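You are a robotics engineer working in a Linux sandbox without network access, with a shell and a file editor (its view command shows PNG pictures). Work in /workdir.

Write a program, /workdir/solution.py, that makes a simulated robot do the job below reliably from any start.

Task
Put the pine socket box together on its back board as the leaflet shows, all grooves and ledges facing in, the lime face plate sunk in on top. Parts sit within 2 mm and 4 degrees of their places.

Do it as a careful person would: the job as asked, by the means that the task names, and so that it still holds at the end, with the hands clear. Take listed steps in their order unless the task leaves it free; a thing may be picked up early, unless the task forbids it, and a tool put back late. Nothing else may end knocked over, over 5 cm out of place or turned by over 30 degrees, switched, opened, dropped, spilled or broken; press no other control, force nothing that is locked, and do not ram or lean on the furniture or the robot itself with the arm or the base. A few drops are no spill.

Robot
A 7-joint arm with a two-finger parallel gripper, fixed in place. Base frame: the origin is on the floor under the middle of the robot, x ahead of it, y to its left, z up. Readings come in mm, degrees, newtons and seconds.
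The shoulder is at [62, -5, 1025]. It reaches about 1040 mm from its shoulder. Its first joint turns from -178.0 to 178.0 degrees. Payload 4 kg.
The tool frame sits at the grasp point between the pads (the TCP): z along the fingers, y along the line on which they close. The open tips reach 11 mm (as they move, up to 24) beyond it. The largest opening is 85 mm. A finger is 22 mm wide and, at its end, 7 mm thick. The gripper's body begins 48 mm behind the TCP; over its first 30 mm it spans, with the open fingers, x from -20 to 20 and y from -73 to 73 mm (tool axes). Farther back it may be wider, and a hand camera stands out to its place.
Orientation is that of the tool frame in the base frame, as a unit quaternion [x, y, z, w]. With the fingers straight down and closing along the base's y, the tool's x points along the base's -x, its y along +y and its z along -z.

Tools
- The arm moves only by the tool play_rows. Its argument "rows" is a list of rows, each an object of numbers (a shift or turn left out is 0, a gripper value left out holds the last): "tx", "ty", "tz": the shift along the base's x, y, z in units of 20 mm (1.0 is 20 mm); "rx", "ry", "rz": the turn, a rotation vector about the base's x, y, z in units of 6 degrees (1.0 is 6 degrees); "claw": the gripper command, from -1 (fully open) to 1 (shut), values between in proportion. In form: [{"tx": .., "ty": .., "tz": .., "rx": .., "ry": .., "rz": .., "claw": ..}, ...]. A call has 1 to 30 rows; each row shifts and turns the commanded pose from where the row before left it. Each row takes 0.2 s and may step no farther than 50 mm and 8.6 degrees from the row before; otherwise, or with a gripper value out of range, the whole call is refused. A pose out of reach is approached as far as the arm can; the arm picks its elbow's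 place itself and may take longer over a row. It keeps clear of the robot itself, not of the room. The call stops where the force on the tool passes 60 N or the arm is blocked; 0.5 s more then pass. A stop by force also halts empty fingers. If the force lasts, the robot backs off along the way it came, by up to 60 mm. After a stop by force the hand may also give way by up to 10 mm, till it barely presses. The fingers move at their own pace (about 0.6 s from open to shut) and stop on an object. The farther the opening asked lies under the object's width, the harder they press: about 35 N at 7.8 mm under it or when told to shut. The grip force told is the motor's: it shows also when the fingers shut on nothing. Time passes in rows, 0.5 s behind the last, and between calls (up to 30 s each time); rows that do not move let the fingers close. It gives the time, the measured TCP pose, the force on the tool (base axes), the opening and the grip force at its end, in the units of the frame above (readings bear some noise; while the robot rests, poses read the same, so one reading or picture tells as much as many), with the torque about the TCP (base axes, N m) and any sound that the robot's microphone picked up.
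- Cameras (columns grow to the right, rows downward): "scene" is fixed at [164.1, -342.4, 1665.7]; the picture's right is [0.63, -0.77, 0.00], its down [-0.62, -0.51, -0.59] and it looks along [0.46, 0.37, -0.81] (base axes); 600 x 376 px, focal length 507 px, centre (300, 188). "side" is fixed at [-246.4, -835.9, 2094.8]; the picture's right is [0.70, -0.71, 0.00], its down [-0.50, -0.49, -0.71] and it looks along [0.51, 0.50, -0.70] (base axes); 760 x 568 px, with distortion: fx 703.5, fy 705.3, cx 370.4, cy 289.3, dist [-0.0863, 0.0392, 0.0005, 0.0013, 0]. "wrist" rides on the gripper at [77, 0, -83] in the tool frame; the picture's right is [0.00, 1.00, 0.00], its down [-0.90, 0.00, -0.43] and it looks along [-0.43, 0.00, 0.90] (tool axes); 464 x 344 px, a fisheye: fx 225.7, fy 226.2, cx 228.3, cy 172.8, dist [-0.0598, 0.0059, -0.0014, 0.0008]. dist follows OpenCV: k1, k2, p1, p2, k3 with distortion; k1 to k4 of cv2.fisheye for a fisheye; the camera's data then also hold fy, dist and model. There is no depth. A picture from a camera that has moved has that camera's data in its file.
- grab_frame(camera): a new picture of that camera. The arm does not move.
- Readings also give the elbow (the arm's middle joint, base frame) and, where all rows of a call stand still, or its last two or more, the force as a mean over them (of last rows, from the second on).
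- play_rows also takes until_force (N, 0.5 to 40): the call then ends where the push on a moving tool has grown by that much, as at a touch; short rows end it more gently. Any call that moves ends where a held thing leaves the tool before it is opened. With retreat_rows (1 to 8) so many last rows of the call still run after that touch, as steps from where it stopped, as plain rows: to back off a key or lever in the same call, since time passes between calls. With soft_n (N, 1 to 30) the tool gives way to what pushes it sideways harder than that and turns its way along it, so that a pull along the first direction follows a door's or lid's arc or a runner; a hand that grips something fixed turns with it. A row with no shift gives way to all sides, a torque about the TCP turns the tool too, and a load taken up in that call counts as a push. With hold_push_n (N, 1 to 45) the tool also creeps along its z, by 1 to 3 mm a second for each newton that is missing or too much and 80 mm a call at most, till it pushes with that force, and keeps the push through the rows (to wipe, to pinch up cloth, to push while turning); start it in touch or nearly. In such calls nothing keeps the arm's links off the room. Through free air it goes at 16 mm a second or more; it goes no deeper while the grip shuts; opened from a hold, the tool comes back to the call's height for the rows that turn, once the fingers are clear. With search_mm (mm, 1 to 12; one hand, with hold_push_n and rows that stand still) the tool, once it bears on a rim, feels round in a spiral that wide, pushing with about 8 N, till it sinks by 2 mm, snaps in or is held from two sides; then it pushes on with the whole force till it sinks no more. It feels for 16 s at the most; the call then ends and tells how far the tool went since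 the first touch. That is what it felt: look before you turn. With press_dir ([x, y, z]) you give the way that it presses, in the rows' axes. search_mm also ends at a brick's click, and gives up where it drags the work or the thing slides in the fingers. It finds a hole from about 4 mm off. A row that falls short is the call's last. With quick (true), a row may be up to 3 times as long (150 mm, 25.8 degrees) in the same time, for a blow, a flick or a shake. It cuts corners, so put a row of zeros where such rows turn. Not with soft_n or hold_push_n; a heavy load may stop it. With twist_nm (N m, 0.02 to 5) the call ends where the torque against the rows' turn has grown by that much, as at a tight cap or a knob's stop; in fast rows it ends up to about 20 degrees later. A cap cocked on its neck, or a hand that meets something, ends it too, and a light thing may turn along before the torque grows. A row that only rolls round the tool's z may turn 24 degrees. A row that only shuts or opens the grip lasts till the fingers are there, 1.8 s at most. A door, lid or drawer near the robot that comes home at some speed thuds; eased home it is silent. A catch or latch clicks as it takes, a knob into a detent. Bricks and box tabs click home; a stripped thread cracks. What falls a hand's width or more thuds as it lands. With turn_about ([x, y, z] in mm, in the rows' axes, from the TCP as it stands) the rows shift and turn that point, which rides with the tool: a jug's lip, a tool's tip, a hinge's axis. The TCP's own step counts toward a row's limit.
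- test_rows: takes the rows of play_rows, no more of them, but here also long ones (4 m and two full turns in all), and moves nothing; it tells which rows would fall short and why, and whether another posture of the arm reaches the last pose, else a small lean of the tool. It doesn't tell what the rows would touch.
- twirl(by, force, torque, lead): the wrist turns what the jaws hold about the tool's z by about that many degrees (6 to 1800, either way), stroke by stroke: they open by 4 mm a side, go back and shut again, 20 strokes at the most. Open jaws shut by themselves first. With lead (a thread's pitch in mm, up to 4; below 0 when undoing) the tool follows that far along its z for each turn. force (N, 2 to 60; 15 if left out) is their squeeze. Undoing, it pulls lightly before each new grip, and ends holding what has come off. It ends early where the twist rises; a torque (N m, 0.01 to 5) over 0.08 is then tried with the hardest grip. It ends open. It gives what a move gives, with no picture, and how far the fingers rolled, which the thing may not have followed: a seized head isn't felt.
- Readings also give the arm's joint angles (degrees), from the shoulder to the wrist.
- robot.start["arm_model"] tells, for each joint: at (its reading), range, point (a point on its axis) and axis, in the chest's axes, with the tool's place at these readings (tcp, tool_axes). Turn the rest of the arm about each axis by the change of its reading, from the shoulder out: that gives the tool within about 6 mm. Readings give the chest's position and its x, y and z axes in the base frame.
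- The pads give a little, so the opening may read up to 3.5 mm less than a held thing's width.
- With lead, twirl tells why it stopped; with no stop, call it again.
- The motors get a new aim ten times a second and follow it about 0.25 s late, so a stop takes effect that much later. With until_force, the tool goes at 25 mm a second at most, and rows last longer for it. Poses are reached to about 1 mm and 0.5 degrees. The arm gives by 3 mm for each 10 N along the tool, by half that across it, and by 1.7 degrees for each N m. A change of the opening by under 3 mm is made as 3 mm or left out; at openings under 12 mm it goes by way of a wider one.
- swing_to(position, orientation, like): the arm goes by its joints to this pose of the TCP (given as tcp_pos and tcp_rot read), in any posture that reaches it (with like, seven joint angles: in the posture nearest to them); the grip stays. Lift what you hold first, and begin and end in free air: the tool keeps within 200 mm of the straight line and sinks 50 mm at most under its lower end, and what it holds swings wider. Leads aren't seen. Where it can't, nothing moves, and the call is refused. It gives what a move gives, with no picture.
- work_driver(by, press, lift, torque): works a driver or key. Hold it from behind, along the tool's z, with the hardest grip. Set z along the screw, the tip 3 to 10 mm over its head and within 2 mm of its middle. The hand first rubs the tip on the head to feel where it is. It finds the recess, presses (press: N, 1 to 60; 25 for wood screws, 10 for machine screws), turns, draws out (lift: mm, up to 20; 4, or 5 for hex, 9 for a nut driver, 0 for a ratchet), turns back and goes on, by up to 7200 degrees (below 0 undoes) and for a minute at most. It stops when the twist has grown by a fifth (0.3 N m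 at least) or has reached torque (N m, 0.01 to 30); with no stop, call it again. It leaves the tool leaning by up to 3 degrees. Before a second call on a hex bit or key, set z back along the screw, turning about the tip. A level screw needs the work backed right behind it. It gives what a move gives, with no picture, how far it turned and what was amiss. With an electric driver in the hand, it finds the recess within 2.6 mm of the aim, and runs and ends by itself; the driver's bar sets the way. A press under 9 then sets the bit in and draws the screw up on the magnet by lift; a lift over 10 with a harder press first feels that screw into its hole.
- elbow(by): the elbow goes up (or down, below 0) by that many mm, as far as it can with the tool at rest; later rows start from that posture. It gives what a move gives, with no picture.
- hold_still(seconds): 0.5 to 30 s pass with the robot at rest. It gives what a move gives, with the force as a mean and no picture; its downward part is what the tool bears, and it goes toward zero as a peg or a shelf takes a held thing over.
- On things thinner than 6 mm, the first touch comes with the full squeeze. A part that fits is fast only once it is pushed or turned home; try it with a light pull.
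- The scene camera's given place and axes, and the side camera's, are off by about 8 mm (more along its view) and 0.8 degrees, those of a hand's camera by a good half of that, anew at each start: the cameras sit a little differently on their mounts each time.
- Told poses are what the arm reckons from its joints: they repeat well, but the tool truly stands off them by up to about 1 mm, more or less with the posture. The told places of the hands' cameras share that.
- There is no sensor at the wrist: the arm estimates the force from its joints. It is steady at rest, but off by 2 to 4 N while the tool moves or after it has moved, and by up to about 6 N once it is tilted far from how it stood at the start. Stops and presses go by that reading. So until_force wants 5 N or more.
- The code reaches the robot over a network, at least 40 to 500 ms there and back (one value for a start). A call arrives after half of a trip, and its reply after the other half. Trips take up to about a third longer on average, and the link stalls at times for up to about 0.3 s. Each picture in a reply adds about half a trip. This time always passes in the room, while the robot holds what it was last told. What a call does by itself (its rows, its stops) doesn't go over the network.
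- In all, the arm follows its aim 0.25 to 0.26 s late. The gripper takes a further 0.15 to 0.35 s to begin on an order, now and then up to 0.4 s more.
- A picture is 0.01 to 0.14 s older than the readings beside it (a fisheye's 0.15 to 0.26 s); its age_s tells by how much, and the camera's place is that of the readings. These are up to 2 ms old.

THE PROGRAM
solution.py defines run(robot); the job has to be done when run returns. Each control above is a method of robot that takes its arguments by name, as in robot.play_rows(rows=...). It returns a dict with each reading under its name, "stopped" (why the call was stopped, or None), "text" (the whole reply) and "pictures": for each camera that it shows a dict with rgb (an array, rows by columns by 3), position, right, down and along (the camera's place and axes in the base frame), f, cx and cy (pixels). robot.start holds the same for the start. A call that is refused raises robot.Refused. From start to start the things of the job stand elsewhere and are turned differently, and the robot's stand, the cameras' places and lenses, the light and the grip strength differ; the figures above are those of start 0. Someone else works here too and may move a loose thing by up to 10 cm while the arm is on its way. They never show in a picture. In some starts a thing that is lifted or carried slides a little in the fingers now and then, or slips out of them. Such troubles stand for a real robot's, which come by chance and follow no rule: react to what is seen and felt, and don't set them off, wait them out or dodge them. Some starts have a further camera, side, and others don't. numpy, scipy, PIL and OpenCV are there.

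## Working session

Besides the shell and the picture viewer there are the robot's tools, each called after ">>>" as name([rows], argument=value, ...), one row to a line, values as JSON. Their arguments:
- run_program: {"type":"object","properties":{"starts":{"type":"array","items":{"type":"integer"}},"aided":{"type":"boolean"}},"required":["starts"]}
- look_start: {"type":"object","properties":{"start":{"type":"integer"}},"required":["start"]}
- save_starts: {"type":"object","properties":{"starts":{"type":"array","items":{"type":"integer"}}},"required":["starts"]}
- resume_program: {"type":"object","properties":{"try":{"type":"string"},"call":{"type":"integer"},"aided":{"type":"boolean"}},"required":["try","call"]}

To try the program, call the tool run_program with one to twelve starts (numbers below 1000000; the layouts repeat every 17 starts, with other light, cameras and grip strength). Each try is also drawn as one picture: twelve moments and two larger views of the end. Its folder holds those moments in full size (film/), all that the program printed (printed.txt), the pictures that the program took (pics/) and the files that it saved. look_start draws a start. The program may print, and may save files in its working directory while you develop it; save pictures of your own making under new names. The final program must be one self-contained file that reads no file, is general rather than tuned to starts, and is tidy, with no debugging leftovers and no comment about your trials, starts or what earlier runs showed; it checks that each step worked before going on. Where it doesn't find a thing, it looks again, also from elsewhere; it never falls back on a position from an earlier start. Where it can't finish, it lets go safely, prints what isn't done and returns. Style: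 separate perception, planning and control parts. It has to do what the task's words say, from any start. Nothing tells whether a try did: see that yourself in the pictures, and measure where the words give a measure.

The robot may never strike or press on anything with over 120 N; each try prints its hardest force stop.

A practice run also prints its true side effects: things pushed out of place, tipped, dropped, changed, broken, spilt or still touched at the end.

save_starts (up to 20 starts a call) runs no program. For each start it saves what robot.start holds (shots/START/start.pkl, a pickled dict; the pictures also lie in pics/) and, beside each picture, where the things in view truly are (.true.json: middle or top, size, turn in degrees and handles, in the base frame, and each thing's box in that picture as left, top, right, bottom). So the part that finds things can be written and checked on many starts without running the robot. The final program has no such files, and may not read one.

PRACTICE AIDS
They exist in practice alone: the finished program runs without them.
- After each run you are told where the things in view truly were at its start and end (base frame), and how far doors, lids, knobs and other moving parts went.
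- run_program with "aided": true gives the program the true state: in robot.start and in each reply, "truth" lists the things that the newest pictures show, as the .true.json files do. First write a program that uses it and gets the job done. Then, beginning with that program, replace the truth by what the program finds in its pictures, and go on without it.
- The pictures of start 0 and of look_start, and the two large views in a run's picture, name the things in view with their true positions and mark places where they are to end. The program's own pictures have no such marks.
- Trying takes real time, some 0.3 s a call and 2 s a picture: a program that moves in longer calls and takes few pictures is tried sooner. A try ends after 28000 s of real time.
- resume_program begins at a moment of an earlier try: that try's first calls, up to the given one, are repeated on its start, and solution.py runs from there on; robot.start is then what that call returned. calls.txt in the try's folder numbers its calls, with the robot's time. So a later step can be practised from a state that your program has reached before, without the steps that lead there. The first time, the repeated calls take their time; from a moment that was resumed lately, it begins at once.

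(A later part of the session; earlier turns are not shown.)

```bash
cd /workdir; cat src/a_geometry.py src/c_hunt.py
```

```text
"""Put the pine socket box together: dowels, long sides, end pieces, face plate.

Lengths are in mm, angles in degrees, forces in N. Poses are 4 x 4 matrices.
The file has four parts: geometry, perception, planning and control.
"""
import itertools
from contextlib import suppress
from dataclasses import dataclass, field
from functools import cached_property

import cv2
import numpy as np
from numpy.linalg import inv, norm
from scipy import ndimage
from scipy.optimize import linear_sum_assignment
from scipy.spatial.transform import Rotation

# ======================================================================
# Geometry: poses, and the shapes of the kit and of the hand
# ======================================================================

UP = np.array([0.0, 0.0, 1.0])


def pose(x=0.0, y=0.0, z=0.0, yaw=0.0, pitch=0.0, roll=0.0):
    T = np.eye(4)
    T[:3, :3] = Rotation.from_euler("ZYX", [yaw, pitch, roll], degrees=True).as_matrix()
    T[:3, 3] = x, y, z
    return T


def twist(v):
    """The pose of a shift v[:3] and a rotation vector v[3:]."""
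    T = np.eye(4)
    T[:3, :3] = cv2.Rodrigues(np.radians(np.array(v[3:6], float)))[0]
    T[:3, 3] = v[:3]
    return T


def untwist(T):
    return np.r_[T[:3, 3], Rotation.from_matrix(T[:3, :3]).as_rotvec(degrees=True)]


def between(a, b, share):
    """The pose that share of the way from a to b."""
    return a @ twist(share * untwist(inv(a) @ b))


def apply(T, points):
    return np.asarray(points, float) @ T[:3, :3].T + T[:3, 3]


def shifted(T, x=0.0, y=0.0, z=0.0):
    """T moved along the base axes."""
    return pose(x, y, z) @ T


def at_height(T, z):
    return shifted(T, z=z - T[2, 3])


def yaw_of(T):
    return np.degrees(np.arctan2(-T[0, 1], T[1, 1]))


def tilt_of(T):
    return np.degrees(np.arccos(np.clip(abs(T[2, 2]), 0, 1)))


def wrap(angle):
    return (angle + 180) % 360 - 180


def unit(v):
    return v / np.maximum(norm(v, axis=-1, keepdims=True), 1e-9)


def tool_down(x, y, z, yaw):
    """Fingers straight down; at yaw 0 the hand camera is on the -x side."""
    return pose(x, y, z, yaw) @ pose(pitch=180)


# The six ways up of a box, and the half turns that leave a box where it is.
FACES = [pose(), pose(roll=90), pose(pitch=90), pose(roll=-90), pose(pitch=-90), pose(roll=180)]
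HALF_TURNS = [pose(), pose(yaw=180), pose(pitch=180), pose(roll=180)]


def face_of(T, tolerance=0.5):
    """Which way up a thing lies, or None if it leans."""
    face = max(FACES, key=lambda option: option[2, :3] @ T[2, :3])
    return face if face[2, :3] @ T[2, :3] > np.cos(np.radians(tolerance)) else None


def levelled(T):
    """The pose turned, about its origin, by the least that makes it lie on one of its faces."""
    up = T[:3, :3] @ face_of(T, 90)[2, :3]
    return T @ twist(np.r_[0, 0, 0, unit(np.cross(up, UP)) @ T[:3, :3] * np.degrees(np.arccos(min(up[2], 1)))])


def nearest_alike(T, other):
    """Of the half turns of a box at T, the one that is turned least from the other pose."""
    return min((T @ turn for turn in HALF_TURNS), key=lambda option: norm(untwist(inv(other) @ option)[3:]))


def turned(boxes, T):
    """Boxes (x0, x1, y0, y1, z0, z1) moved by a pose that turns by right angles only."""
    ends = np.stack([apply(T, boxes[:, 0::2]), apply(T, boxes[:, 1::2])], -1)
    return np.sort(ends, -1).reshape(-1, 6)


def grown(boxes, margin):
    return np.asarray(boxes, float) + np.tile([-margin, margin], 3)


class Solids:
    """Oriented boxes, made from pairs of (boxes, pose)."""

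    def __init__(self, pairs):
        self.centres = np.vstack([apply(T, (b[:, 0::2] + b[:, 1::2]) / 2) for b, T in pairs])
        self.halves = np.vstack([(b[:, 1::2] - b[:, 0::2]) / 2 for b, _ in pairs])
        self.axes = np.vstack([np.tile(T[:3, :3].T, (len(b), 1, 1)) for b, T in pairs])

    @property
    def tops(self):
        return self.centres[:, 2] + (abs(self.axes[:, :, 2]) * self.halves).sum(1)

    def gaps_to(self, other):
        """The gap to each box of the other set, by separating axes; it is negative where they overlap."""
        i, j = np.indices((len(self.centres), len(other.centres))).reshape(2, -1)
        mine, theirs = self.axes[i], other.axes[j]
        crossed = np.cross(mine[:, :, None], theirs[:, None]).reshape(-1, 9, 3)
        crossed = np.where(norm(crossed, axis=2, keepdims=True) > 1e-3, unit(crossed), mine[:, :1])
        axes = np.concatenate([mine, theirs, crossed], 1)
        apart = abs(axes @ (other.centres[j] - self.centres[i])[..., None])
        for frame, half in ((mine, self.halves[i]), (theirs, other.halves[j])):
            apart = apart - abs(axes @ frame.transpose(0, 2, 1)) @ half[..., None]
        return apart.max(1).reshape(len(self.centres), -1).min(0)

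    def gap_to(self, other):
        return float(self.gaps_to(other).min())


def crossings(boxes, origins, rays):
    """How far along each ray it enters and leaves each of some boxes (x0, x1, y0, y1, z0, z1)."""
    rays = np.where(np.abs(rays) < 1e-8, 1e-8, rays)[:, None]
    low, high = ((boxes[:, side::2] - origins[:, None]) / rays for side in (0, 1))
    return np.minimum(low, high).max(2), np.maximum(low, high).min(2)


def hidden_by(boxes, eye, points):
    """Which points a set of boxes hides from the eye."""
    enter, leave = crossings(boxes, points, unit(eye - points))
    return (np.minimum(leave, norm(eye - points, axis=1)[:, None]) > np.maximum(enter, 0.3) + 1e-6).any(1)


def along_segments(segments, step):
    """Evenly spread points on segments, with their directions."""
    points, directions = [], []
    for a, b in segments:
        a, b = np.array(a, float), np.array(b, float)
        length = norm(b - a)
        count = max(1, int((length - 2) / step))
        for t in (np.arange(count) + 0.5) / count:
            points.append(a + unit(b - a) * (1 + t * (length - 2)))
            directions.append(unit(b - a))
    return np.array(points), np.array(directions)


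def circle(x, y, z, radius, count):
    angle = np.arange(count) * 2 * np.pi / count
    spokes = np.c_[np.cos(angle), np.sin(angle), np.zeros(count)]
    return np.array([x, y, z]) + radius * spokes, np.cross(UP, spokes)


class Shape:
    """A rigid thing: boxes that fill it, and points along its visible edges."""

    def __init__(self, name, boxes, points=np.zeros((0, 3)), directions=np.zeros((0, 3))):
        self.name = name
        self.boxes = np.array(boxes, float)
        self.points, self.directions = points, directions
        self.low, self.high = self.boxes[:, 0::2].min(0), self.boxes[:, 1::2].max(0)
        self.size = self.high - self.low
        self.middle = (self.low + self.high) / 2
        self.corners = np.array(list(itertools.product(*zip(self.low, self.high))))
        self.hull = np.column_stack([self.low, self.high]).reshape(1, 6)

    @cached_property
    def filling(self):
        """Points spread through the inside."""
        counts = np.clip(self.size // 5, 2, 24).astype(int)
        ticks = [low + (np.arange(n) + 0.5) / n * size for low, size, n in zip(self.low, self.size, counts)]
        points = np.array(list(itertools.product(*ticks)))[:, None]
        return points[np.all((points >= self.boxes[:, 0::2]) & (points <= self.boxes[:, 1::2]), 2).any(1), 0]

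    @cached_property
    def ribs(self):
        """The twelve edges of the hull: points along each, and the numbers of the two faces that meet in it."""
        points, faces = [], []
        for a, b in itertools.combinations(self.corners, 2):
            if np.count_nonzero(a != b) == 1:
                points.append(np.linspace(0.88 * a + 0.12 * b, 0.12 * a + 0.88 * b, 4))
                faces.append([axis + 3 * (a[axis] == self.high[axis]) for axis in np.flatnonzero(a == b)])
        return np.array(points), np.array(faces)

    def resting(self, face, z):
        """The pose face, raised or lowered till the shape touches a top at height z."""
        return shifted(face, z=z - apply(face, self.corners)[:, 2].min())

    def outline(self, eye):
        seen = ~hidden_by(self.boxes, eye, self.points)
        return self.points[seen], self.directions[seen]


class Peg(Shape):
    """A round pin with chamfered ends; its outline depends on the viewpoint."""

    def __init__(self, name, radius, length, chamfer):
        super().__init__(name, [[-radius, radius, -radius, radius, -length / 2, length / 2]])
        self.boxes = self.boxes * [0.68, 0.68, 0.68, 0.68, 1, 1]
        self.radius, self.half, self.chamfer = radius, length / 2, chamfer

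    def outline(self, eye):
        toward = unit(eye * [1, 1, 0])
        flank = np.cross(UP, toward) * self.radius
        reach = UP * (self.half - self.chamfer)
        pieces = [along_segments([(s * flank - reach, s * flank + reach) for s in (1, -1)], 1.5)]
        for end in (1, -1):
            points, directions = circle(0, 0, end * (self.half - self.chamfer / 2),
                                        self.radius - self.chamfer / 2, 20)
            keep = (points @ toward > 0) | (end * eye[2] > self.half)
            pieces.append((points[keep], directions[keep]))
        return tuple(np.concatenate(p) for p in zip(*pieces))


class Group(Shape):
    """Several shapes, as (shape, pose) at right angles to each other, taken as one rigid thing."""

    def __init__(self, name, members):
        super().__init__(name, np.vstack([turned(shape.boxes, T) for shape, T in members]))
        self.members = members

    def outline(self, eye):
        pieces = [(shape.outline(apply(inv(T), eye)), T) for shape, T in self.members]
        points = np.vstack([apply(T, p) for (p, _), T in pieces])
        directions = np.vstack([d @ T[:3, :3].T for (_, d), T in pieces])
        seen = ~hidden_by(self.boxes, eye, points)
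        return points[seen], directions[seen]


def carved(name, size, cuts=(), step=3.0, marks=()):
    """A block about its middle, less some box-shaped cuts; marks are further edges on it."""
    whole = np.outer(size, [-0.5, 0.5]).ravel()
    limits = np.array([whole, *cuts], float)
    grid = [np.unique(limits[:, 2 * a:2 * a + 2]) for a in range(3)]
    centres = np.stack(np.meshgrid(*[(g[1:] + g[:-1]) / 2 for g in grid], indexing="ij"), -1)
    solid = np.ones(centres.shape[:3], bool)
    for cut in limits[1:]:
        solid &= ~np.all((centres > cut[0::2]) & (centres < cut[1::2]), -1)
    boxes = [np.concatenate([grid[a][cell[a]:cell[a] + 2] for a in range(3)]) for cell in np.argwhere(solid)]
    segments = []
    for a, b, c in ((0, 1, 2), (1, 0, 2), (2, 0, 1)):
        cells = np.pad(solid, 1).astype(int).transpose(a, b, c)[1:-1]
        around = cells[:, 1:, 1:] + cells[:, :-1, 1:] + cells[:, 1:, :-1] + cells[:, :-1, :-1]
        for i, j, k in np.argwhere(around % 2 == 1):
            segment = np.zeros((2, 3))
            segment[:, a], segment[:, b], segment[:, c] = grid[a][i:i + 2], grid[b][j], grid[c][k]
            segments.append(segment)
    return Shape(name, boxes, *(np.concatenate(p) for p in zip(along_segments(segments, step), *marks)))


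HOLES = [(x, y) for y in (33.0, -33.0) for x in (60.0, -60.0)]


def back_board():
    """The board's top face with its four holes; the origin lies in that face."""
    rim = [(110, 40, 0), (-110, 40, 0), (-110, -40, 0), (110, -40, 0)]
    pieces = [along_segments(zip(rim, rim[1:] + rim[:1]), 3.0)]
    pieces += [circle(x, y, 0, 2.9, 10) for x, y in HOLES]
    return Shape("back board", [[-110, 110, -40, 40, -12, 0]], *(np.concatenate(p) for p in zip(*pieces)))


# Each part is long along its x; grooves and ledges face its -y.
BOARD = back_board()
DOWEL = Peg("dowel", 3.0, 30.0, 0.8)
SIDE = carved("long side", (220, 14, 40), [[85.5, 98.5, -7, -2, -20, 20], [-98.5, -85.5, -7, -2, -20, 20],
                                            [-85.5, 85.5, -7, -3, 17, 20]],
              marks=[circle(x, 0, -20, 3.2, 10) for x in (60, -60)])
END = carved("end piece", (61, 12, 40), [[-30.5, 30.5, -6, -2, 17, 20]], step=2.0)
PLATE = carved("face plate", (179, 59, 4), [[x - 19, x + 19, -19, 19, -2, 2] for x in (-60, 0, 60)])
BLOCK = carved("dowel block", (160, 36, 12), marks=[circle(x, 0, 6, 3.3, 10) for x in (-60, -20, 20, 60)])
JIG = Group("jig", [(carved("base", (252, 112, 3)), pose(z=-13.5))]
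            + [(carved("stop", size, marks=[circle(0, 0, 4.75, 3, 10)]), pose(s * x, s * y, -7.25))
               for size, x, y in (((80, 14, 9.5), 0, 48), ((14, 60, 9.5), 118, 0)) for s in (1, -1)])
PLATE_REST = carved("plate rest", (70, 68, 12), [[-25, 25, -34, -5, -6, 6], [-25, 25, 5, 34, -6, 6],
                                                 [-25, 25, -5, 5, 0, 6]])
LEAFLET = carved("leaflet", (420, 2, 282), step=8.0)
BOARD_HEIGHT = 15.0
LEAFLET_LEAN = 20.0
HAND_CAMERA = np.array([77.0, 0.0, -83.0])


def tip_reach(gap):
    """How far the fingertips reach beyond the TCP at this opening."""
    return 24.3 - 13.0 * (gap / 85.0) ** 2.6


def hand_boxes(gap):
    """Boxes, in the tool frame, that hold the fingers, the gripper, its camera and the wrist."""
    half, tip, links = gap / 2, tip_reach(gap), 64 + 0.11 * gap
    boxes = [[-20, 20, -48, 48, -78, -48], [-14, 14, -links, links, -95, -48], [-48, 48, -48, 48, -360, -72],
             [20, 102, -25, 25, -125, -62]]
    for width, inner, outer, low in ((11, half, half + 7.5, tip), (14, half + 2, half + 17, tip - 15),
                                     (20, half, half + 17, tip - 37), (14, half, min(half + 34, links), tip - 42),
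                                     (14, half, min(half + 45, links), tip - 56)):
        boxes += [[-width, width, inner, outer, -48, low], [-width, width, -outer, -inner, -48, low]]
    return np.array(boxes, float)


def finger_shadow(gap):
    """Boxes, in the tool frame, that cover the hand in its camera's picture."""
    half, tip = gap / 2, tip_reach(gap)
    boxes = [[-45, 26, -90, 90, -150, -44]]
    for width, inner, outer, low in ((12, half - 0.5, half + 9, tip + 1), (16, half + 2, half + 24, tip - 14),
                                     (22, half + 1, half + 60, tip - 40)):
        boxes += [[-width, width, inner, outer, -60, low], [-width, width, -outer, -inner, -60, low]]
    return np.array(boxes, float)




# ======================================================================
# Perception: finding a thing that has fallen, however it lies
# ======================================================================

def edge_layers(image, faint, clear):
    """How clearly each pixel lies on an edge, in one layer for each of eight directions."""
    slope = (cv2.Sobel(image, -1, 1, 0) + 1j * cv2.Sobel(image, -1, 0, 1)) / 8
    doubled = np.square(slope).sum(2, keepdims=True)
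    aligned = (-doubled * np.exp(-0.25j * np.pi * np.arange(8))).real / (abs(doubled) + 1e-6)
    return ramp(aligned, 0.3, 0.85) * ramp(np.sqrt(abs(doubled)), faint, clear)


class Novelty:
    """The edges in a view that border on one colour and that the known things don't account for.

    Its maps have half the picture's resolution.
    """

    def __init__(self, view, colour, others):
        self.view, self.eye = view, view.camera[:3, 3]
        rows, columns = np.array(view.image.shape[:2]) // 2
        pixels = 2 * np.indices((columns, rows)).T.reshape(-1, 2) + 0.5
        rays, depths = view.rays(pixels), []
        for boxes, T in [(shape.boxes, T) for shape, T in others] + [(finger_shadow(view.gap), view.tool)]:
            enter, leave = crossings(boxes, apply(inv(T), self.eye)[None], rays @ T[:3, :3])
            depths.append(np.where((enter > 0) & (leave > enter), enter, 900).min(1))
        self.depth = (np.min(depths, 0) * view.inside(pixels)).reshape(rows, columns)
        busy = np.array([shape is LEAFLET for shape, _ in others] + [True])[np.argmin(depths, 0)]
        plain = ndimage.binary_erosion(~busy.reshape(rows, columns) & (self.depth % 900 > 0), iterations=2)

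        known = edge_layers(np.dstack(np.gradient(self.depth)), 0.1, 0.3)
        for shape, T in others:
            probes = EdgeProbes(view, shape, T, others, 0)
            column, row = (probes.pixels / 2 + 0.25).astype(int).T
            marks = np.zeros(known.shape, bool)
            marks[row, column, self.layer(probes.normals[:, ::-1] * [1, -1])] = True
            known = np.maximum(known, ndimage.maximum_filter(marks, 3, mode="wrap"))
        self.open = (1 - known) * plain[..., None]
        self.colour = cv2.resize(view.classes[..., colour], (columns, rows), interpolation=cv2.INTER_AREA)
        edges = edge_layers(cv2.GaussianBlur(view.image, (0, 0), 0.7), 6, 22)[:2 * rows, :2 * columns]
        self.edges = (edges.reshape(rows, 2, columns, 2, -1).mean((1, 3)) * self.open
                      * ndimage.maximum_filter(self.colour, 5)[..., None]).astype(np.float32)

    @staticmethod
    def layer(run):
        return np.rint(np.arctan2(run[..., 1], run[..., 0]) * 8 / np.pi).astype(int) % 8

    def spread(self, radius):
        """The edge maps, with each edge reaching about that many cells to its sides."""
        wide = ndimage.maximum_filter(self.edges, (2 * radius + 1, 2 * radius + 1, 1))
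        return ndimage.gaussian_filter(wide, (0.6 * radius, 0.6 * radius, 0))

    def cells(self, points):
        """Row and column of some points, and whether nothing known hides them."""
        cell = np.clip(self.view.pixels(points) / 2 + 0.25, 0, np.array(self.depth.shape[::-1]) - 1).astype(int)
        row, column = cell[..., 1], cell[..., 0]
        return row, column, norm(points - self.eye, axis=-1) < self.depth[row, column] + 3

    def tally(self, shape, poses, edges):
        """For each pose, sums over the hull's silhouette and over the inside: borne out, in sight, and in all."""
        def placed(points):
            return np.einsum("nij,...j->n...i", poses[:, :3, :3], points) + poses[:, :3, 3].reshape(
                -1, *[1] * (points.ndim - 1), 3)

        ribs, faces = shape.ribs
        eye = np.einsum("nji,nj->ni", poses[:, :3, :3], self.eye - poses[:, :3, 3])
        facing = np.hstack([eye < shape.low, eye > shape.high])
        points = placed(ribs)
        run = np.diff(self.view.pixels(points[:, :, ::3]), axis=2)
        weight = (facing[:, faces[:, 0]] ^ facing[:, faces[:, 1]])[..., None] * norm(run, axis=3) ** 0.7 * np.ones(4)
        row, column, free = self.cells(points)
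        shown, telling = (layers[row, column, self.layer(run)] * free for layers in (edges, self.open))
        rim = [(weight * value).sum((1, 2)) for value in (shown, np.maximum(shown, telling), 1)]
        row, column, free = self.cells(placed(shape.filling[np.linspace(0, len(shape.filling) - 1, 14).astype(int)]))
        return np.array([rim, [(self.colour[row, column] * free).sum(1), free.sum(1), np.full(len(poses), 14)]])


class Hunt:
    """A random search, from coarse to fine, for the pose of a thing among the novel edges of some views."""

    def __init__(self, kind, views, others):
        self.shape, self.random = kind.shape, np.random.default_rng(0)
        self.novelties = [Novelty(view, kind.colour, others) for view in views]

    def scores(self, poses, radius):
        maps, found = [novelty.spread(radius) for novelty in self.novelties], []
        for batch in np.array_split(poses, len(poses) // 2000 + 1):
            sums = sum(novelty.tally(self.shape, batch, edges) for novelty, edges in zip(self.novelties, maps))
            rim, inside = sums[:, 0] / (0.7 * sums[:, 1] + 0.3 * sums[:, 2])
            found.append((rim + 0.05) * inside)
        return np.concatenate(found)

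    def scatter(self, point, radius, count):
        """Random poses over the table round a point, mostly where all views have novel edges; half of them level."""
        places = point + self.random.uniform([-radius, -radius, 1], [radius, radius, 80], (300000, 3))
        interest, witnesses = 0.0, 0.0
        for novelty in self.novelties:
            row, column, free = novelty.cells(places)
            near = ndimage.maximum_filter(novelty.edges.max(2), int(np.median(self.shape.size) * 0.7) + 1)
            interest, witnesses = interest + np.log(near[row, column] + 0.02) * free, witnesses + free
        chance = np.exp(4 * (interest - 0.5) / (witnesses + 0.5)) * (witnesses > 0) + 1e-12
        tilts = self.random.normal(size=(count, 3)) * [22, 22, 0] * self.random.choice([0, 0, 0.3, 1], (count, 1))
        turns = (Rotation.from_rotvec(self.random.uniform(0, 180, (count, 1)) * UP, degrees=True)
                 * Rotation.from_rotvec(tilts, degrees=True))
        poses = np.array(FACES[:3])[self.random.integers(3, size=count)]
        poses[:, :3, :3] = turns.as_matrix() @ poses[:, :3, :3]
        poses[:, :3, 3] = self.random.choice(places, count, p=chance / chance.sum())
        return poses[poses[:, 2, 3] - abs(poses[:, 2, :3]) @ self.shape.high > point[2] - 8]

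    def climb(self, poses, radius, keep):
        """The best of some poses, each improved by a few rounds of random steps."""
        poses = poses[np.argsort(-self.scores(poses, radius))[:keep]]
        levers = np.sqrt(self.shape.high @ self.shape.high - self.shape.high ** 2)
        for _ in range(4):
            moves = self.random.normal(size=(len(poses), 12, 6)) * (0.8 * radius + 0.8)
            moves *= self.random.choice([0, 0.5, 1.5], moves.shape)
            moves[:, 0] = 0
            steps = np.tile(np.eye(4), (moves.size // 6, 1, 1))
            steps[:, :3, :3] = Rotation.from_rotvec(moves.reshape(-1, 6)[:, 3:] / levers).as_matrix()
            steps[:, :3, 3] = moves.reshape(-1, 6)[:, :3]
            trials = poses[:, None] @ steps.reshape(-1, 12, 4, 4)
            scores = self.scores(trials.reshape(-1, 4, 4), radius).reshape(-1, 12)
            poses = trials[np.arange(len(poses)), scores.argmax(1)]
        return poses[np.argsort(-scores.max(1))]

    def proposals(self, point, radius, count):
        """Some different poses round a point on the table that the views suggest, best first."""
        poses, kept = self.scatter(point, radius, 30000), []
        for blur, keep in ((4, 200), (2, 80), (1, 40), (0, 30)):
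            poses = self.climb(poses, blur, keep)
        for T in poses:
            if all(abs(apply(nearest_alike(T, other) - other, self.shape.corners)).max() > 8 for other in kept):
                kept.append(T)
        return kept[:count]


def at_rest(shape, T, supports):
    """A fitted pose put right by what it can stand on, and whether it neither hangs in the air nor is sunk in."""
    if isinstance(shape, Peg):
        axis = T[:3, 2] * np.copysign(1, T[2, 2])
        T = pose(*T[:3, 3], np.degrees(np.arctan2(axis[1], axis[0])), np.degrees(np.arccos(min(axis[2], 1))))
    if abs(apply(levelled(T) - T, shape.corners)).max() < 1.8:
        level = levelled(T)
        bottom = apply(level, shape.corners)[:, 2].min()
        tops = supports.tops[Solids([(shape.hull, level)]).gaps_to(supports) < 4.5]
        T = next((shape.resting(level, top) for top in sorted(tops, key=lambda top: abs(top - bottom))
                  if abs(top - bottom) < 4.5), T)
    return T, abs(Solids([(shape.boxes, T)]).gap_to(supports)) < 3.5


def find_fallen(kind, views, others, point, radius, sockets):
    """(merit, pose) of the best match for a thing anywhere round a point on the table.

    sockets are the poses in which it could have sunk into other things. A large part may have shifted those that
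    it fell on, so it need not seem to rest on them.
    """
    hunt, supports = Hunt(kind, views, others), Solids([(shape.boxes, T) for shape, T in others])
    matches = []
    for T in hunt.proposals(point, radius, 5):
        fits = [fit_pose(kind.shape, T @ turn, views, (3, 3, 3, 6, 6, 6), others, span=(3, 3, 3, 0, 0, 0))
                for turn in (HALF_TURNS if kind.handed else HALF_TURNS[:1])]
        fit = max(fits, key=lambda option: option.support)
        T, rests = at_rest(kind.shape, fit.pose, supports)
        if rests or kind.shape is not DOWEL:
            matches.append((fit, T, 0.0 if rests else -0.12))
    for T in sockets:
        fit = fit_pose(kind.shape, shifted(T, z=kind.entry / 2), views, (1, 1, 2, 3, 3, 1), others,
                       span=(0, 0, kind.entry / 2 + 1, 0, 0, 0))
        matches.append((fit, fit.pose, 0.05))

    def merit(fit, T, lead):
        """Wood must also have an outline of its own, to be told from other wood."""
        novel = 1.0 if kind.colour == LIME else min(1, hunt.scores(T[None], 1)[0] / 0.3)
        return (likeness(kind, fit, views, others) + lead) * novel

    return max(((merit(*match), match[1]) for match in matches), key=lambda match: match[0], default=(0.0, None))
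```

```bash
cd /workdir; cat src/d_plan.py
```

```text
# ======================================================================
# Planning: the kit, the scene, and where the hand can go
# ======================================================================

LET_GO = 10.0  # how far the fingers open to let go of a part


@dataclass
class Grip:
    tool: np.ndarray   # the tool's pose in the part's frame
    width: float       # what the fingers close on
    cost: float
    opening: float = 0.0
    low: bool = False  # whether the fingertips must reach right down to what the part lies on

    def __post_init__(self):
        self.opening = self.opening or self.width + (18 if self.width < 10 else 24 if self.width < 20 else 14)


@dataclass(eq=False)
class Kind:
    """One sort of part, and how it is held and mounted."""
    shape: Shape
    colour: int
    faces: list                                # the ways up in which it can lie on the table
    same: list                                 # the turns that leave it the same
    seats: list = field(default_factory=list)  # its places, in the board's frame
    entry: float = 0.0                         # how far over its seat it first meets the box
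    grips: list = field(default_factory=list)

    @property
    def name(self):
        return self.shape.name

    @property
    def handed(self):
        """Whether it has a face that must look into the box."""
        return len(self.same) == 1


def top_grips(shape, width, depth, yaws, offsets, x=0.0, cost=0.0, **more):
    """Grips from above that reach that deep, shifted along the tool's x and pitched about the pads."""
    pads = shape.high[2] - depth / 2
    return [Grip(tool_down(x, 0, pads, yaw) @ pose(offset, pitch=pitch) @ pose(z=depth / 2 - tip_reach(width)),
                 width, cost + 0.5 * rank + abs(pitch) / 10, **more)
            for yaw in yaws for rank, offset in enumerate(offsets) for pitch in (0, 8, -8, 16, -16, 25, -25)]


def side_grip(width, closing, approach, tip, cost, **more):
    """The grip that closes along one direction and comes along another, with the fingertips at tip."""
    T = np.eye(4)
    T[:3, :3] = np.column_stack([np.cross(closing, approach), closing, approach])
    T[:3, 3] = tip - tip_reach(width) * approach
    return Grip(T, width, cost, **more)


def turning_grips(shape):
    """Grips from all round and all along, with which a part that lies wrongly can be taken and stood up."""
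    found = []
    for axis, sign, angle in itertools.product(range(3), (1, -1), np.arange(0, 360, 22.5)):
        closing = sign * np.eye(3)[axis]
        approach = np.roll(apply(pose(roll=angle), (0, 1, 0)), axis).round(6)
        depth = np.minimum(shape.high - 10, 0) if angle % 90 else np.minimum(shape.high - 2, 20 - shape.high)
        shares = (0, 0.4, -0.4, 0.75, -0.75) if abs(approach[0]) < 0.5 and axis else (0,)
        for share, short in itertools.product(shares, (0, 4.5) if abs(approach[1]) == 1 else (0,)):
            tip = np.sign(approach) * (depth - short) + [share * shape.high[0], 0, 0]
            grip = side_grip(shape.size[axis], closing, approach, tip, 5 + angle % 45 / 20 + 3 * abs(share) + short)
            body = Solids([(hand_boxes(0)[:4], grip.tool)])
            if grip.width < 65 and body.gap_to(Solids([(shape.hull, pose())])) > 4:
                found.append(grip)
    return found


def dowel_grips():
    """From above; in a corner of the pads, to turn it upright; and, to get it out of a tight spot, across the tips."""
    down, across, along = np.eye(3)
    grips = [side_grip(6, sign * across, unit(down - along), np.array([-5.2, 0, 3]), 5, low=True) for sign in (1, -1)]
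    for opening, cost in ((24, 0), (13, 2)):
        grips += top_grips(DOWEL, 6, 15, [0], [0], cost=cost, opening=opening)
        grips += [side_grip(6, across, down, np.array([2.6, 0, z]), 3 + cost + abs(z) / 8, opening=opening, low=True)
                  for z in (0, 12, -12)]
    return grips + [side_grip(30, along, down, np.array([2.6, y, 0]), 6, opening=38, low=True) for y in (0, 9, -9)]


def plate_grips():
    """By a bar between the windows; and, to get it out of a tight spot, by its long edges or by an end bar."""
    grips = top_grips(PLATE, 22, 7, [90, 270], [0], 30)
    for width, yaw, x, cost in ((22, 90, 30, 3), (59, 0, 0, 5), (59, 0, 50, 6), (10.5, 90, 84.25, 7)):
        grips += top_grips(PLATE, width, 3.6, [yaw, yaw + 180], [0], x, cost, low=True)
    return grips


BLOCKS = Kind(BLOCK, TAN, FACES[:1], HALF_TURNS[:2])
DOWELS = Kind(DOWEL, TAN, FACES[2:3], [T @ pose(yaw=yaw) for T in HALF_TURNS[::2] for yaw in range(0, 360, 30)],
              [pose(x, y, 6) for x, y in HOLES], 9, dowel_grips())
SIDES = Kind(SIDE, RED, FACES, [pose()], [pose(0, -33, 20, 180), pose(0, 33, 20)], 21,
             top_grips(SIDE, 14, 20, [0, 180], [15, 30, -10, -30]) + turning_grips(SIDE))
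ENDS = Kind(END, TAN, FACES, [pose()], [pose(-92, 0, 20, 90), pose(92, 0, 20, -90)], 40,
            top_grips(END, 12, 20, [0, 180], [0, 8, -8]) + turning_grips(END))
PLATES = Kind(PLATE, LIME, FACES[:1], HALF_TURNS, [pose(z=39)], 3, plate_grips())
STEPS = DOWELS, SIDES, ENDS, PLATES
BLOCK_HOLES = [pose(x, 0, 13) for x in (-60, -20, 20, 60)]


def corner_first(shape):
    """Poses, from its seat, that work a plate into its recess.

    One corner dips in and is pushed against both walls; then the far end and the far edge are laid down.
    """
    corner = pose(*shape.high[:2], shape.low[2])
    return [corner @ pose(x, y, z, 0, pitch, roll) @ inv(corner) for x, y, z, pitch, roll in (
        (-2.2, -2.2, 6.0, 2, -6), (-2.2, -2.2, 1.3, 2, -6), (1.4, 1.6, 1.3, 2, -6), (1.4, 1.6, 1.3, 0, -6),
        (0.0, 1.6, 1.3, 0, -4), (0.0, 1.6, 1.1, 0, 0), (0.0, 0.0, 1.1, 0, 0))]


@dataclass(eq=False)
class Thing:
    kind: Kind
    local: np.ndarray        # its pose on its carrier, or in the base frame if it has none
    carrier: object = None   # the board, the dowel block or the arm
    seat: int = None         # which of its kind's seats it sits in
    lost: bool = False       # whether it has to be looked for
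    inspected: bool = False  # whether it is known which way it faces
    misses: int = 0          # how often the fingers have missed it
    presses: int = 0         # how often it has been pressed home

    @property
    def pose(self):
        return self.local if self.carrier is None else self.carrier.pose @ self.local

    def put(self, local, carrier=None, seat=None):
        self.local, self.carrier, self.seat = local, carrier, seat


class Scene:
    """What is known of the table and of the things on it."""

    def __init__(self):
        self.table = None
        self.leaflet = []
        self.board = None
        self.plate_rest = None
        self.things = []

    @property
    def level(self):
        return self.table[1][2, 3]

    @property
    def region(self):
        corners = apply(self.table[1], self.table[0].corners)[:, :2]
        return corners.min(0) - 30, corners.max(0) + 30

    def enter(self, thing):
        """Add a thing that was found at the start, with what goes with it."""
        self.things.append(thing)
        if thing.kind is BLOCKS:
            self.things += [Thing(DOWELS, hole, thing) for hole in BLOCK_HOLES]
        if thing.kind is PLATES:
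            self.plate_rest = PLATE_REST.resting(thing.pose, self.level)

    def resting(self, kind, face):
        """The pose over the origin in which a thing lies that way up on the table, or the plate on its rest."""
        return kind.shape.resting(face, self.level + (PLATE_REST.size[2] if kind is PLATES else 0))

    def loose(self, kind):
        return [t for t in self.things if t.kind is kind and t.seat is None]

    def mounted(self):
        return [t for t in self.things if t.seat is not None]

    def empty_seats(self, kind):
        return sorted(set(range(len(kind.seats))) - {t.seat for t in self.things if t.kind is kind})

    def lost(self):
        return [t for t in self.things if t.lost]

    def neighbours(self, kind, point):
        """The loose parts on edge that a thing of this kind may have knocked over when it fell at a point."""
        return [t for t in self.things if kind is not DOWELS and t.kind.handed and t.seat is None and not t.lost
                and norm(t.pose[:2, 3] - point) < kind.shape.high[0] + t.kind.shape.high[0] + 20]

    def propped(self, thing):
        """Whether a loose thing rests on other things than the table."""
        return face_of(thing.pose) is None or apply(thing.pose, thing.kind.shape.corners)[:, 2].min() > self.level + 2

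    def sockets(self, thing):
        """The empty places that a loose thing of this kind could have dropped into."""
        places = [self.board.pose @ thing.kind.seats[seat] for seat in self.empty_seats(thing.kind)]
        if thing.kind is DOWELS:
            places += [t.pose @ hole for t in self.loose(BLOCKS) for hole in BLOCK_HOLES
                       if not any(other.local is hole for other in self.things)]
        return places

    def seat_entered(self, thing):
        """The empty seat that a loose thing has entered, or None."""
        kind = thing.kind
        for seat, same in itertools.product(self.empty_seats(kind), kind.same):
            off = untwist(inv(self.board.pose @ kind.seats[seat]) @ thing.pose @ same)
            if norm(off[:2]) < 2.5 and off[2] < max(kind.entry - 3, 1.5) and norm(off[3:5 + (kind is not DOWELS)]) < 8:
                return seat
        return None

    def box(self, but=()):
        """The board with what is mounted on it, as one shape."""
        return Group("box", [(BOARD, np.eye(4))] + [(t.kind.shape, t.local) for t in self.mounted() if t not in but])

    def bodies(self, but=()):
        """(shape, pose) of all that stands on the table, less the things given and what they carry."""
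        found = [(LEAFLET, T) for T in self.leaflet]
        found += [(t.kind.shape, t.pose) for t in self.things if not (t.lost or t in but or t.carrier in but)]
        if self.board not in but:
            found += [(BOARD, self.board.pose), (JIG, self.board.pose)]
        if self.plate_rest is not None:
            found.append((PLATE_REST, self.plate_rest))
        return found

    def solids(self, but=(), more=()):
        """The things on the table as plain boxes, with some more (boxes, pose)."""
        return Solids([(shape.boxes if shape in (PLATE_REST, JIG) else shape.hull, T) for shape, T in self.bodies(but)]
                      + list(more))

    def obstacles(self, but=()):
        """All that the hand must keep off, with the wall behind the table and the room beyond its ends."""
        table, T = self.table
        x, y = table.high[:2]
        room = np.array([[x, x + 200, -y - 400, y + 400, -60, 900], [-x, x, y + 35, y + 400, -60, 280],
                         [-x, x, -y - 400, -y - 35, -60, 280]])
        return self.solids(but, [(table.boxes, T), (room, T)])


@dataclass
class Transfer:
    """How to take a thing to a goal."""
    cost: float
    thing: Thing
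    grip: Grip
    pick: np.ndarray   # the tool's pose when the fingers close
    same: np.ndarray   # the turn of the thing's frame, one that leaves it the same, in which the grip is meant
    goal: np.ndarray   # the pose of that frame at the end
    final: bool        # False if the goal is only a spot on the table, for a new grip

    def before(self, distance):
        """The tool's pose that far before the pick, on a way that runs down along the faces to be gripped."""
        closing = (self.thing.pose @ self.same @ self.grip.tool)[:3, 1]
        return shifted(self.pick, *(distance * unit(UP - closing * closing[2])))


class Planner:
    """Finds tool poses and ways between them that are in reach and clear of the scene."""

    HOVER = 65.0
    MARGIN = 18.0

    def __init__(self, start, scene):
        self.scene = scene
        model = start["arm_model"]
        joints = np.array(model["point"])
        self.base = joints[0, :2] + start["chest position"][:2]
        self.shoulder = np.r_[self.base, joints[1, 2] + start["chest position"][2]]
        self.upper_arm, self.forearm = norm(joints[3] - joints[1]), norm(joints[5] - joints[3])
        self.hand_length = norm(joints[5] - model["tcp"])

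    # ---- the arm's reach

    def wrist(self, T):
        return T[:3, 3] - self.hand_length * T[:3, 2] - self.shoulder

    def slack(self, T):
        """How much farther the arm could stretch at this pose."""
        return self.upper_arm + self.forearm - 9 - norm(self.wrist(T))

    def elbow(self, T):
        """Where the elbow is, from the shoulder, when it stands as high as it can."""
        wrist = self.wrist(T)
        along = min((self.upper_arm ** 2 - self.forearm ** 2 + wrist @ wrist) / (2 * norm(wrist)), self.upper_arm)
        out = unit(wrist)
        return along * out + np.sqrt(self.upper_arm ** 2 - along ** 2) * unit(UP - out * out[2])

    def posture(self, T):
        """With the elbow up: the upper arm's lean, the forearm's roll, the wrist's bend and the last joint's turn."""
        wrist, elbow = self.wrist(T), self.elbow(T)
        forearm, left = unit(wrist - elbow), unit(np.cross(UP, wrist))
        x, y, z = forearm @ T[:3, :3]
        return np.degrees([np.arctan2(elbow[:2] @ unit(wrist[:2]), elbow[2]),
                           np.arctan2(T[:3, 2] @ left, T[:3, 2] @ np.cross(left, forearm)),
                           np.arccos(z), np.arctan2(y, x)])

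    def strain(self, T):
        """A cost for nearing the arm's limits; infinite beyond them."""
        slack = self.slack(T)
        lean, roll, bend, turn = self.posture(T)
        if not 0 < slack < 440 or lean < 12 or abs(roll) > 90 or not 22 < bend < 110 or abs(turn) > 165:
            return np.inf
        excess = np.maximum([25 - slack, 20 - lean, abs(roll) - 65, 40 - bend, abs(turn) - 140], 0)
        return excess @ [0.1, 0.125, 0.08, 0.15, 0.05]

    def heading(self, T):
        """The tool's yaw, counted so that it runs on evenly over the range of the last joint."""
        near = np.degrees(np.arctan2(*self.wrist(T)[1::-1])) + 180 + self.posture(T)[3]
        return near + wrap(yaw_of(T) - near)

    def toward_base(self, T, distance):
        return shifted(T, *(distance * unit(self.base - T[:2, 3])))

    def pulled_in(self, T):
        for distance in range(0, 400, 10):
            if self.slack(self.toward_base(T, distance)) > 0:
                return self.toward_base(T, distance)
        return T

    # ---- ways through free air

    def path(self, start, goal, step):
        """Poses along a straight line; the hand turns the way that keeps the last joint in its range."""
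        yaw0, yaw1 = self.heading(start), self.heading(goal)
        lean0, lean1 = (untwist(pose(yaw=-yaw) @ T @ pose(pitch=180)) * [0, 0, 0, 1, 1, 1]
                        for yaw, T in ((yaw0, start), (yaw1, goal)))
        shift = goal[:3, 3] - start[:3, 3]
        count = int(np.ceil(max(norm(shift) / step, (abs(yaw1 - yaw0) + norm(lean1 - lean0)) / 8, 1)))
        return [pose(*(start[:3, 3] + t * shift), yaw0 + t * (yaw1 - yaw0))
                @ twist(lean0 + t * (lean1 - lean0)) @ pose(pitch=180) for t in np.arange(1, count + 1) / count]

    @staticmethod
    def clearance(poses, gap, obstacles, held=None):
        """The least gap between the obstacles and the hand, with what it holds, over some tool poses."""
        hand = hand_boxes(gap)
        return min(Solids([(hand, T)] + ([(held.kind.shape.hull, T @ held.local)] if held else [])).gap_to(obstacles)
                   for T in poses)

    def route(self, start, goal, gap, held=None):
        """Poses that lead up, across and down to the goal, or None.

        Longer ways keep high enough for any part that may have been moved unseen.
        """
        obstacles = self.scene.obstacles(but=[held] if held else [])
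        (table, top), distance = self.scene.table, norm((goal - start)[:2, 3])
        unseen = Solids([(table.boxes, shifted(top, z=30 if distance > 40 else -20))])
        floor = min(self.clearance([start, goal], gap, obstacles, held), 1) - 1
        if not held and distance < 8 and norm(untwist(inv(start) @ goal)[3:]) < 8:
            return self.path(start, goal, 20)
        step = 18 if held else 30
        best, least = None, np.inf
        for rise, pull in sorted(itertools.product((0, 25, 60, 120, 220), (0, 90, 200)), key=sum):
            if rise + pull >= least:
                break
            up, over = (self.pulled_in(at_height(T, max(start[2, 3], goal[2, 3]) + rise)) for T in (start, goal))
            stops = [up, self.toward_base(up, pull), self.toward_base(over, pull), over]
            across = [T for a, b in zip(stops, stops[1:]) if not np.allclose(a, b) for T in self.path(a, b, step)]
            path = self.path(start, up, 20) + across + self.path(over, goal, 20)
            room = min(self.clearance(across + [up], gap, solids, held) for solids in (obstacles, unseen))
            cost = (rise + pull + 20 * max(0, self.MARGIN - room) + 300 * max(0, 8 - room)
                    + 150 * sum(np.isinf(self.strain(T)) for T in path))
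            if cost < least and self.clearance(path, gap, obstacles, held) > floor:
                best, least = path, cost
        return best

    def viewpoint(self, points, offset, yaw, gap):
        """A free tool pose near that yaw, with the camera looking at the points from about that offset; or None."""
        options, middle = [], points.mean(0)
        outward = np.r_[unit(middle[:2] - self.base), 0]
        for turn, pitch in itertools.product(range(-180, 180, 30), (0, -20, 20, 40)):
            R = tool_down(0, 0, 0, yaw + turn) @ pose(pitch=pitch)
            for lift, pull in itertools.product((0, -40, 40, 100), (0, -50, 50, 120, 220)):
                eye = middle + offset + lift * UP - pull * outward
                x, y, z = ((points - eye) @ R[:3, :3]).T
                aside = np.degrees([np.arctan2(-x, z), np.arctan2(y, np.hypot(x, z))]).T - [10, 0]
                options.append((np.square(aside / [16, 35]).sum(1).max() + abs(turn) / 90 + abs(pitch) / 40
                                + (abs(lift) + abs(pull)) / 40, shifted(R, *(eye - apply(R, HAND_CAMERA)))))
        obstacles = self.scene.obstacles()
        for cost, T in sorted(((cost + self.strain(T), T) for cost, T in options), key=lambda option: option[0]):
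            if np.isfinite(cost) and self.clearance([T], gap, obstacles) > self.MARGIN:
                return T
        return None

    # ---- grips

    def station_cost(self, T, gap, rise, obstacles):
        """The cost of working at a tool pose and of coming down to it from that high."""
        if T[2, 2] > -0.6:
            return np.inf
        poses = [T, shifted(T, z=rise / 2), shifted(T, z=rise)]
        strain = max(map(self.strain, poses[::2]))
        room = self.clearance(poses, gap, obstacles) if np.isfinite(strain) else -np.inf
        if room < -0.8:
            return np.inf
        if room < 9 and self.scene.leaflet:
            strain += max(0, 9 - self.clearance(poses, gap, Solids([(LEAFLET.hull, at) for at in self.scene.leaflet])))
        return strain + max(0, 6 - room) / 2 + 2 * max(0, 1 - room)

    def placing(self, kind, grip, goal, obstacles):
        """(cost, pose) of the best way round to mount a part at the goal with this grip."""
        options = []
        for same in kind.same:
            T = goal @ same @ grip.tool
            off_centre = norm((apply(T, HAND_CAMERA) - self.scene.board.pose[:3, 3])[:2])
            options.append((self.station_cost(T, grip.width + LET_GO, kind.entry + 30, obstacles) + off_centre / 100,
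                            goal @ same))
        return min(options, key=lambda option: option[0])

    def picking(self, thing, grip, tool, obstacles):
        """(cost, tool pose, turn of the thing's frame) of the best way to take a thing with this grip.

        Where it can't be taken squarely, the hand leans and the closing pads right it.
        """
        pads = pose(z=tip_reach(0) - 10)
        for leans in ((0,), (10, -10), (18, -18)) if thing.kind.handed and grip.width < 20 else ((0,),):
            options = []
            for same, lean in itertools.product(thing.kind.same, leans):
                T = thing.pose @ same @ grip.tool @ pads @ pose(roll=lean) @ inv(pads)
                cost = self.station_cost(T, grip.opening, self.HOVER, obstacles) + 0.6 * abs(lean)
                change = norm(untwist(inv(tool) @ T)[3:]) if np.isfinite(cost) else 0
                options.append((cost + change / 400 + 0.3 * (change > 4), T, same))
            best = min(options, key=lambda option: option[0])
            if np.isfinite(best[0]):
                break
        return best

    def transfer(self, thing, goal, tool):
        """The cheapest transfer of a thing straight to its seat, the tool being where it is; or None."""
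        obstacles = self.scene.obstacles(but=[thing])
        best = None
        for grip in sorted(thing.kind.grips, key=lambda option: option.cost):
            if best and grip.cost >= best.cost:
                break
            place_cost, placed = self.placing(thing.kind, grip, goal, obstacles)
            if np.isfinite(place_cost):
                pick_cost, pick, same = self.picking(thing, grip, tool, obstacles)
                if grip.cost + pick_cost + place_cost < (best.cost if best else np.inf):
                    best = Transfer(grip.cost + pick_cost + place_cost, thing, grip, pick, same, placed, True)
        return best

    def bare_spot(self, held, goal, gap):
        """A pose for the held dowel on the board's face, as far from its hole toward the middle as the hand can go."""
        obstacles, inward = self.scene.obstacles(but=[held]), (self.scene.board.pose - goal)[:2, 3]
        spots = [shifted(goal, *(share * inward), held.kind.entry) for share in (1, 0.75, 0.5, 0.25)]
        costs = [self.station_cost(T @ inv(held.local), gap, 25, obstacles) + rank for rank, T in enumerate(spots)]
        return spots[np.argmin(costs) if np.isfinite(min(costs)) else -1]

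    def pressing(self, thing):
        """The tool's pose with the shut fingertips on top of a thing, or None."""
        shape, obstacles = thing.kind.shape, self.scene.obstacles(but=[thing])
        top = apply(thing.pose, face_of(thing.pose, 90)[2, :3] * shape.high + [30 * (shape is PLATE), 0, 0])
        options = [shifted(tool_down(*top, yaw) @ pose(pitch=pitch) @ pose(z=-tip_reach(0)), z=abs(pitch) / 5)
                   for pitch in (0, 15, -15, 30, -30) for yaw in range(0, 360, 30)]
        costs = [self.station_cost(T, 0, 40, obstacles) + tilt_of(T) / 3 for T in options]
        return options[np.argmin(costs)] if np.isfinite(min(costs)) else None

    def dragging(self, thing):
        """(tool pose, shift) with which the fingertips can slide a thing into freer space; or None."""
        shape, touch = thing.kind.shape, self.pressing(thing)
        if touch is None or thing.carrier is not None:
            return None
        others, (table, top) = self.scene.solids(but=[thing]), self.scene.table
        obstacles, options = self.scene.obstacles(but=[thing]), []
        spot = next(self.free_places(thing, levelled(thing.pose)), top)[:3, 3]
        for bearing, distance in itertools.product(range(0, 360, 20), (25, 50, 90)):
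            shifts = np.outer(np.linspace(0, 1, distance // 8), apply(pose(yaw=bearing), (distance, 0, 0)))
            gaps = [Solids([(shape.hull, shifted(thing.pose, *shift))]).gap_to(others) for shift in shifts]
            end = thing.pose[:3, 3] + shifts[-1]
            if (min(gaps) > min(gaps[0], 3) - 0.5 and np.all(abs(apply(inv(top), end))[:2] < table.high[:2] - 50)
                    and all(np.isfinite(self.station_cost(shifted(touch, *s), 0, 40, obstacles)) for s in shifts)):
                options.append((min(gaps[-1], 30) - norm(end - spot) / 3, shifts[-1]))
        return (touch, max(options, key=lambda option: option[0])[1]) if options else None

    def free_places(self, thing, turn):
        """Poses on the bare table for a thing that is turned so, well in reach and with room all round; best first."""
        shape, (table, top) = thing.kind.shape, self.scene.table
        rest = shape.resting(shifted(turn, *-turn[:3, 3]), 0)
        spots = apply(top, list(itertools.product(*(np.arange(-half, half, 20) for half in table.high[:2]), [0])))
        copies = Solids([(shape.hull + np.repeat(spots @ rest[:3, :3], 2, axis=1), rest)])
        room = self.scene.solids(but=[thing]).gaps_to(copies)
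        corners = apply(inv(top), spots[:, None] + apply(rest, shape.corners))
        rim = (table.high - abs(corners))[..., :2].min((1, 2))
        worth = (np.minimum(room, 80) + np.minimum(rim, 60) - norm(spots - thing.pose[:3, 3], axis=1) / 10
                 - abs(norm(spots[:, :2] - self.base, axis=1) - 510) / 4)
        worth[np.minimum(room, rim) < 12] = -np.inf
        while np.isfinite(worth.max()):
            spot = spots[worth.argmax()]
            yield shifted(rest, *spot)
            worth[norm(spots - spot, axis=1) < 90] = -np.inf

    def parking(self, thing):
        """A free pose on the table for the held thing, the same way up as it is held; or None."""
        obstacles = self.scene.obstacles(but=[thing])
        places = [T for yaw in (0, 45, -45, 90, -90, 180)
                  for T in itertools.islice(self.free_places(thing, pose(yaw=yaw) @ levelled(thing.pose)), 3)]
        costs = [self.station_cost(T @ inv(thing.local), 45, self.HOVER, obstacles) + rank / 5
                 for rank, T in enumerate(places)]
        return places[np.argmin(costs)] if np.isfinite(costs).any() else None

    def regrip(self, thing, goal, tool, spots):
        """The first of the cheapest chain of transfers that reaches the seat by way of the table; or None.

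        So many spots are tried for each way in which the thing can lie.
        """
        kind, obstacles = thing.kind, self.scene.obstacles(but=[thing])
        poses = [T for face, yaw in itertools.product(kind.faces, range(0, 360, 45))
                 for T in itertools.islice(self.free_places(thing, pose(yaw=yaw) @ face), spots)]
        poses = [T @ same for T in poses for same in kind.same if abs((T @ same)[2, 1]) < 0.1 or kind.handed]
        if not poses:
            return None
        costs = np.array([[self.station_cost(T @ grip.tool, grip.opening, self.HOVER, obstacles)
                           for grip in kind.grips] for T in poses])
        gripping = np.array([grip.cost for grip in kind.grips])
        seating = np.array([self.placing(kind, grip, goal, obstacles)[0] for grip in kind.grips])
        held = seating
        for _ in range(4):
            onward = (costs + gripping + held).min(1).reshape(-1, 1 if kind.handed else 4)
            via = costs + np.repeat(onward.min(1), onward.shape[1])[:, None] + 3
            held = np.minimum(seating, via.min(0))
        best = None
        for grip, column in zip(kind.grips, via.T):
            if grip.cost + column.min() < (best.cost if best else np.inf):
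                pick_cost, pick, same = self.picking(thing, grip, tool, obstacles)
                if grip.cost + pick_cost + column.min() < (best.cost if best else np.inf):
                    best = Transfer(grip.cost + pick_cost + column.min(), thing, grip, pick, same,
                                    poses[column.argmin()], False)
        return best

    def toward(self, thing, goal, tool):
        """The transfer to make next: to the seat, or to a spot on the table if that makes the rest easier."""
        plans = [self.transfer(thing, goal, tool)]
        if not plans[0] or plans[0].cost > 8:
            plans.append(self.regrip(thing, goal, tool, 2) or self.regrip(thing, goal, tool, 6))
        return min(filter(None, plans), key=lambda plan: plan.cost, default=None)

    def next_mount(self, kind, tool):
        """(thing, seat) to do next, such that the other things of the kind also suit the seats that are left."""
        things, seats = self.scene.loose(kind), self.scene.empty_seats(kind)
        if not kind.handed:
            return min(things, key=lambda thing: thing.carrier is not None), seats[0]
        things = [thing for thing in things if self.scene.propped(thing)] or things
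        plans = [[self.transfer(t, self.scene.board.pose @ kind.seats[s], tool) for s in seats] for t in things]
        costs = np.array([[plan.cost if plan else 100 for plan in row] for row in plans])
        row, column = min(zip(*linear_sum_assignment(costs)), key=lambda pair: costs[pair])
        return things[row], seats[column]
```

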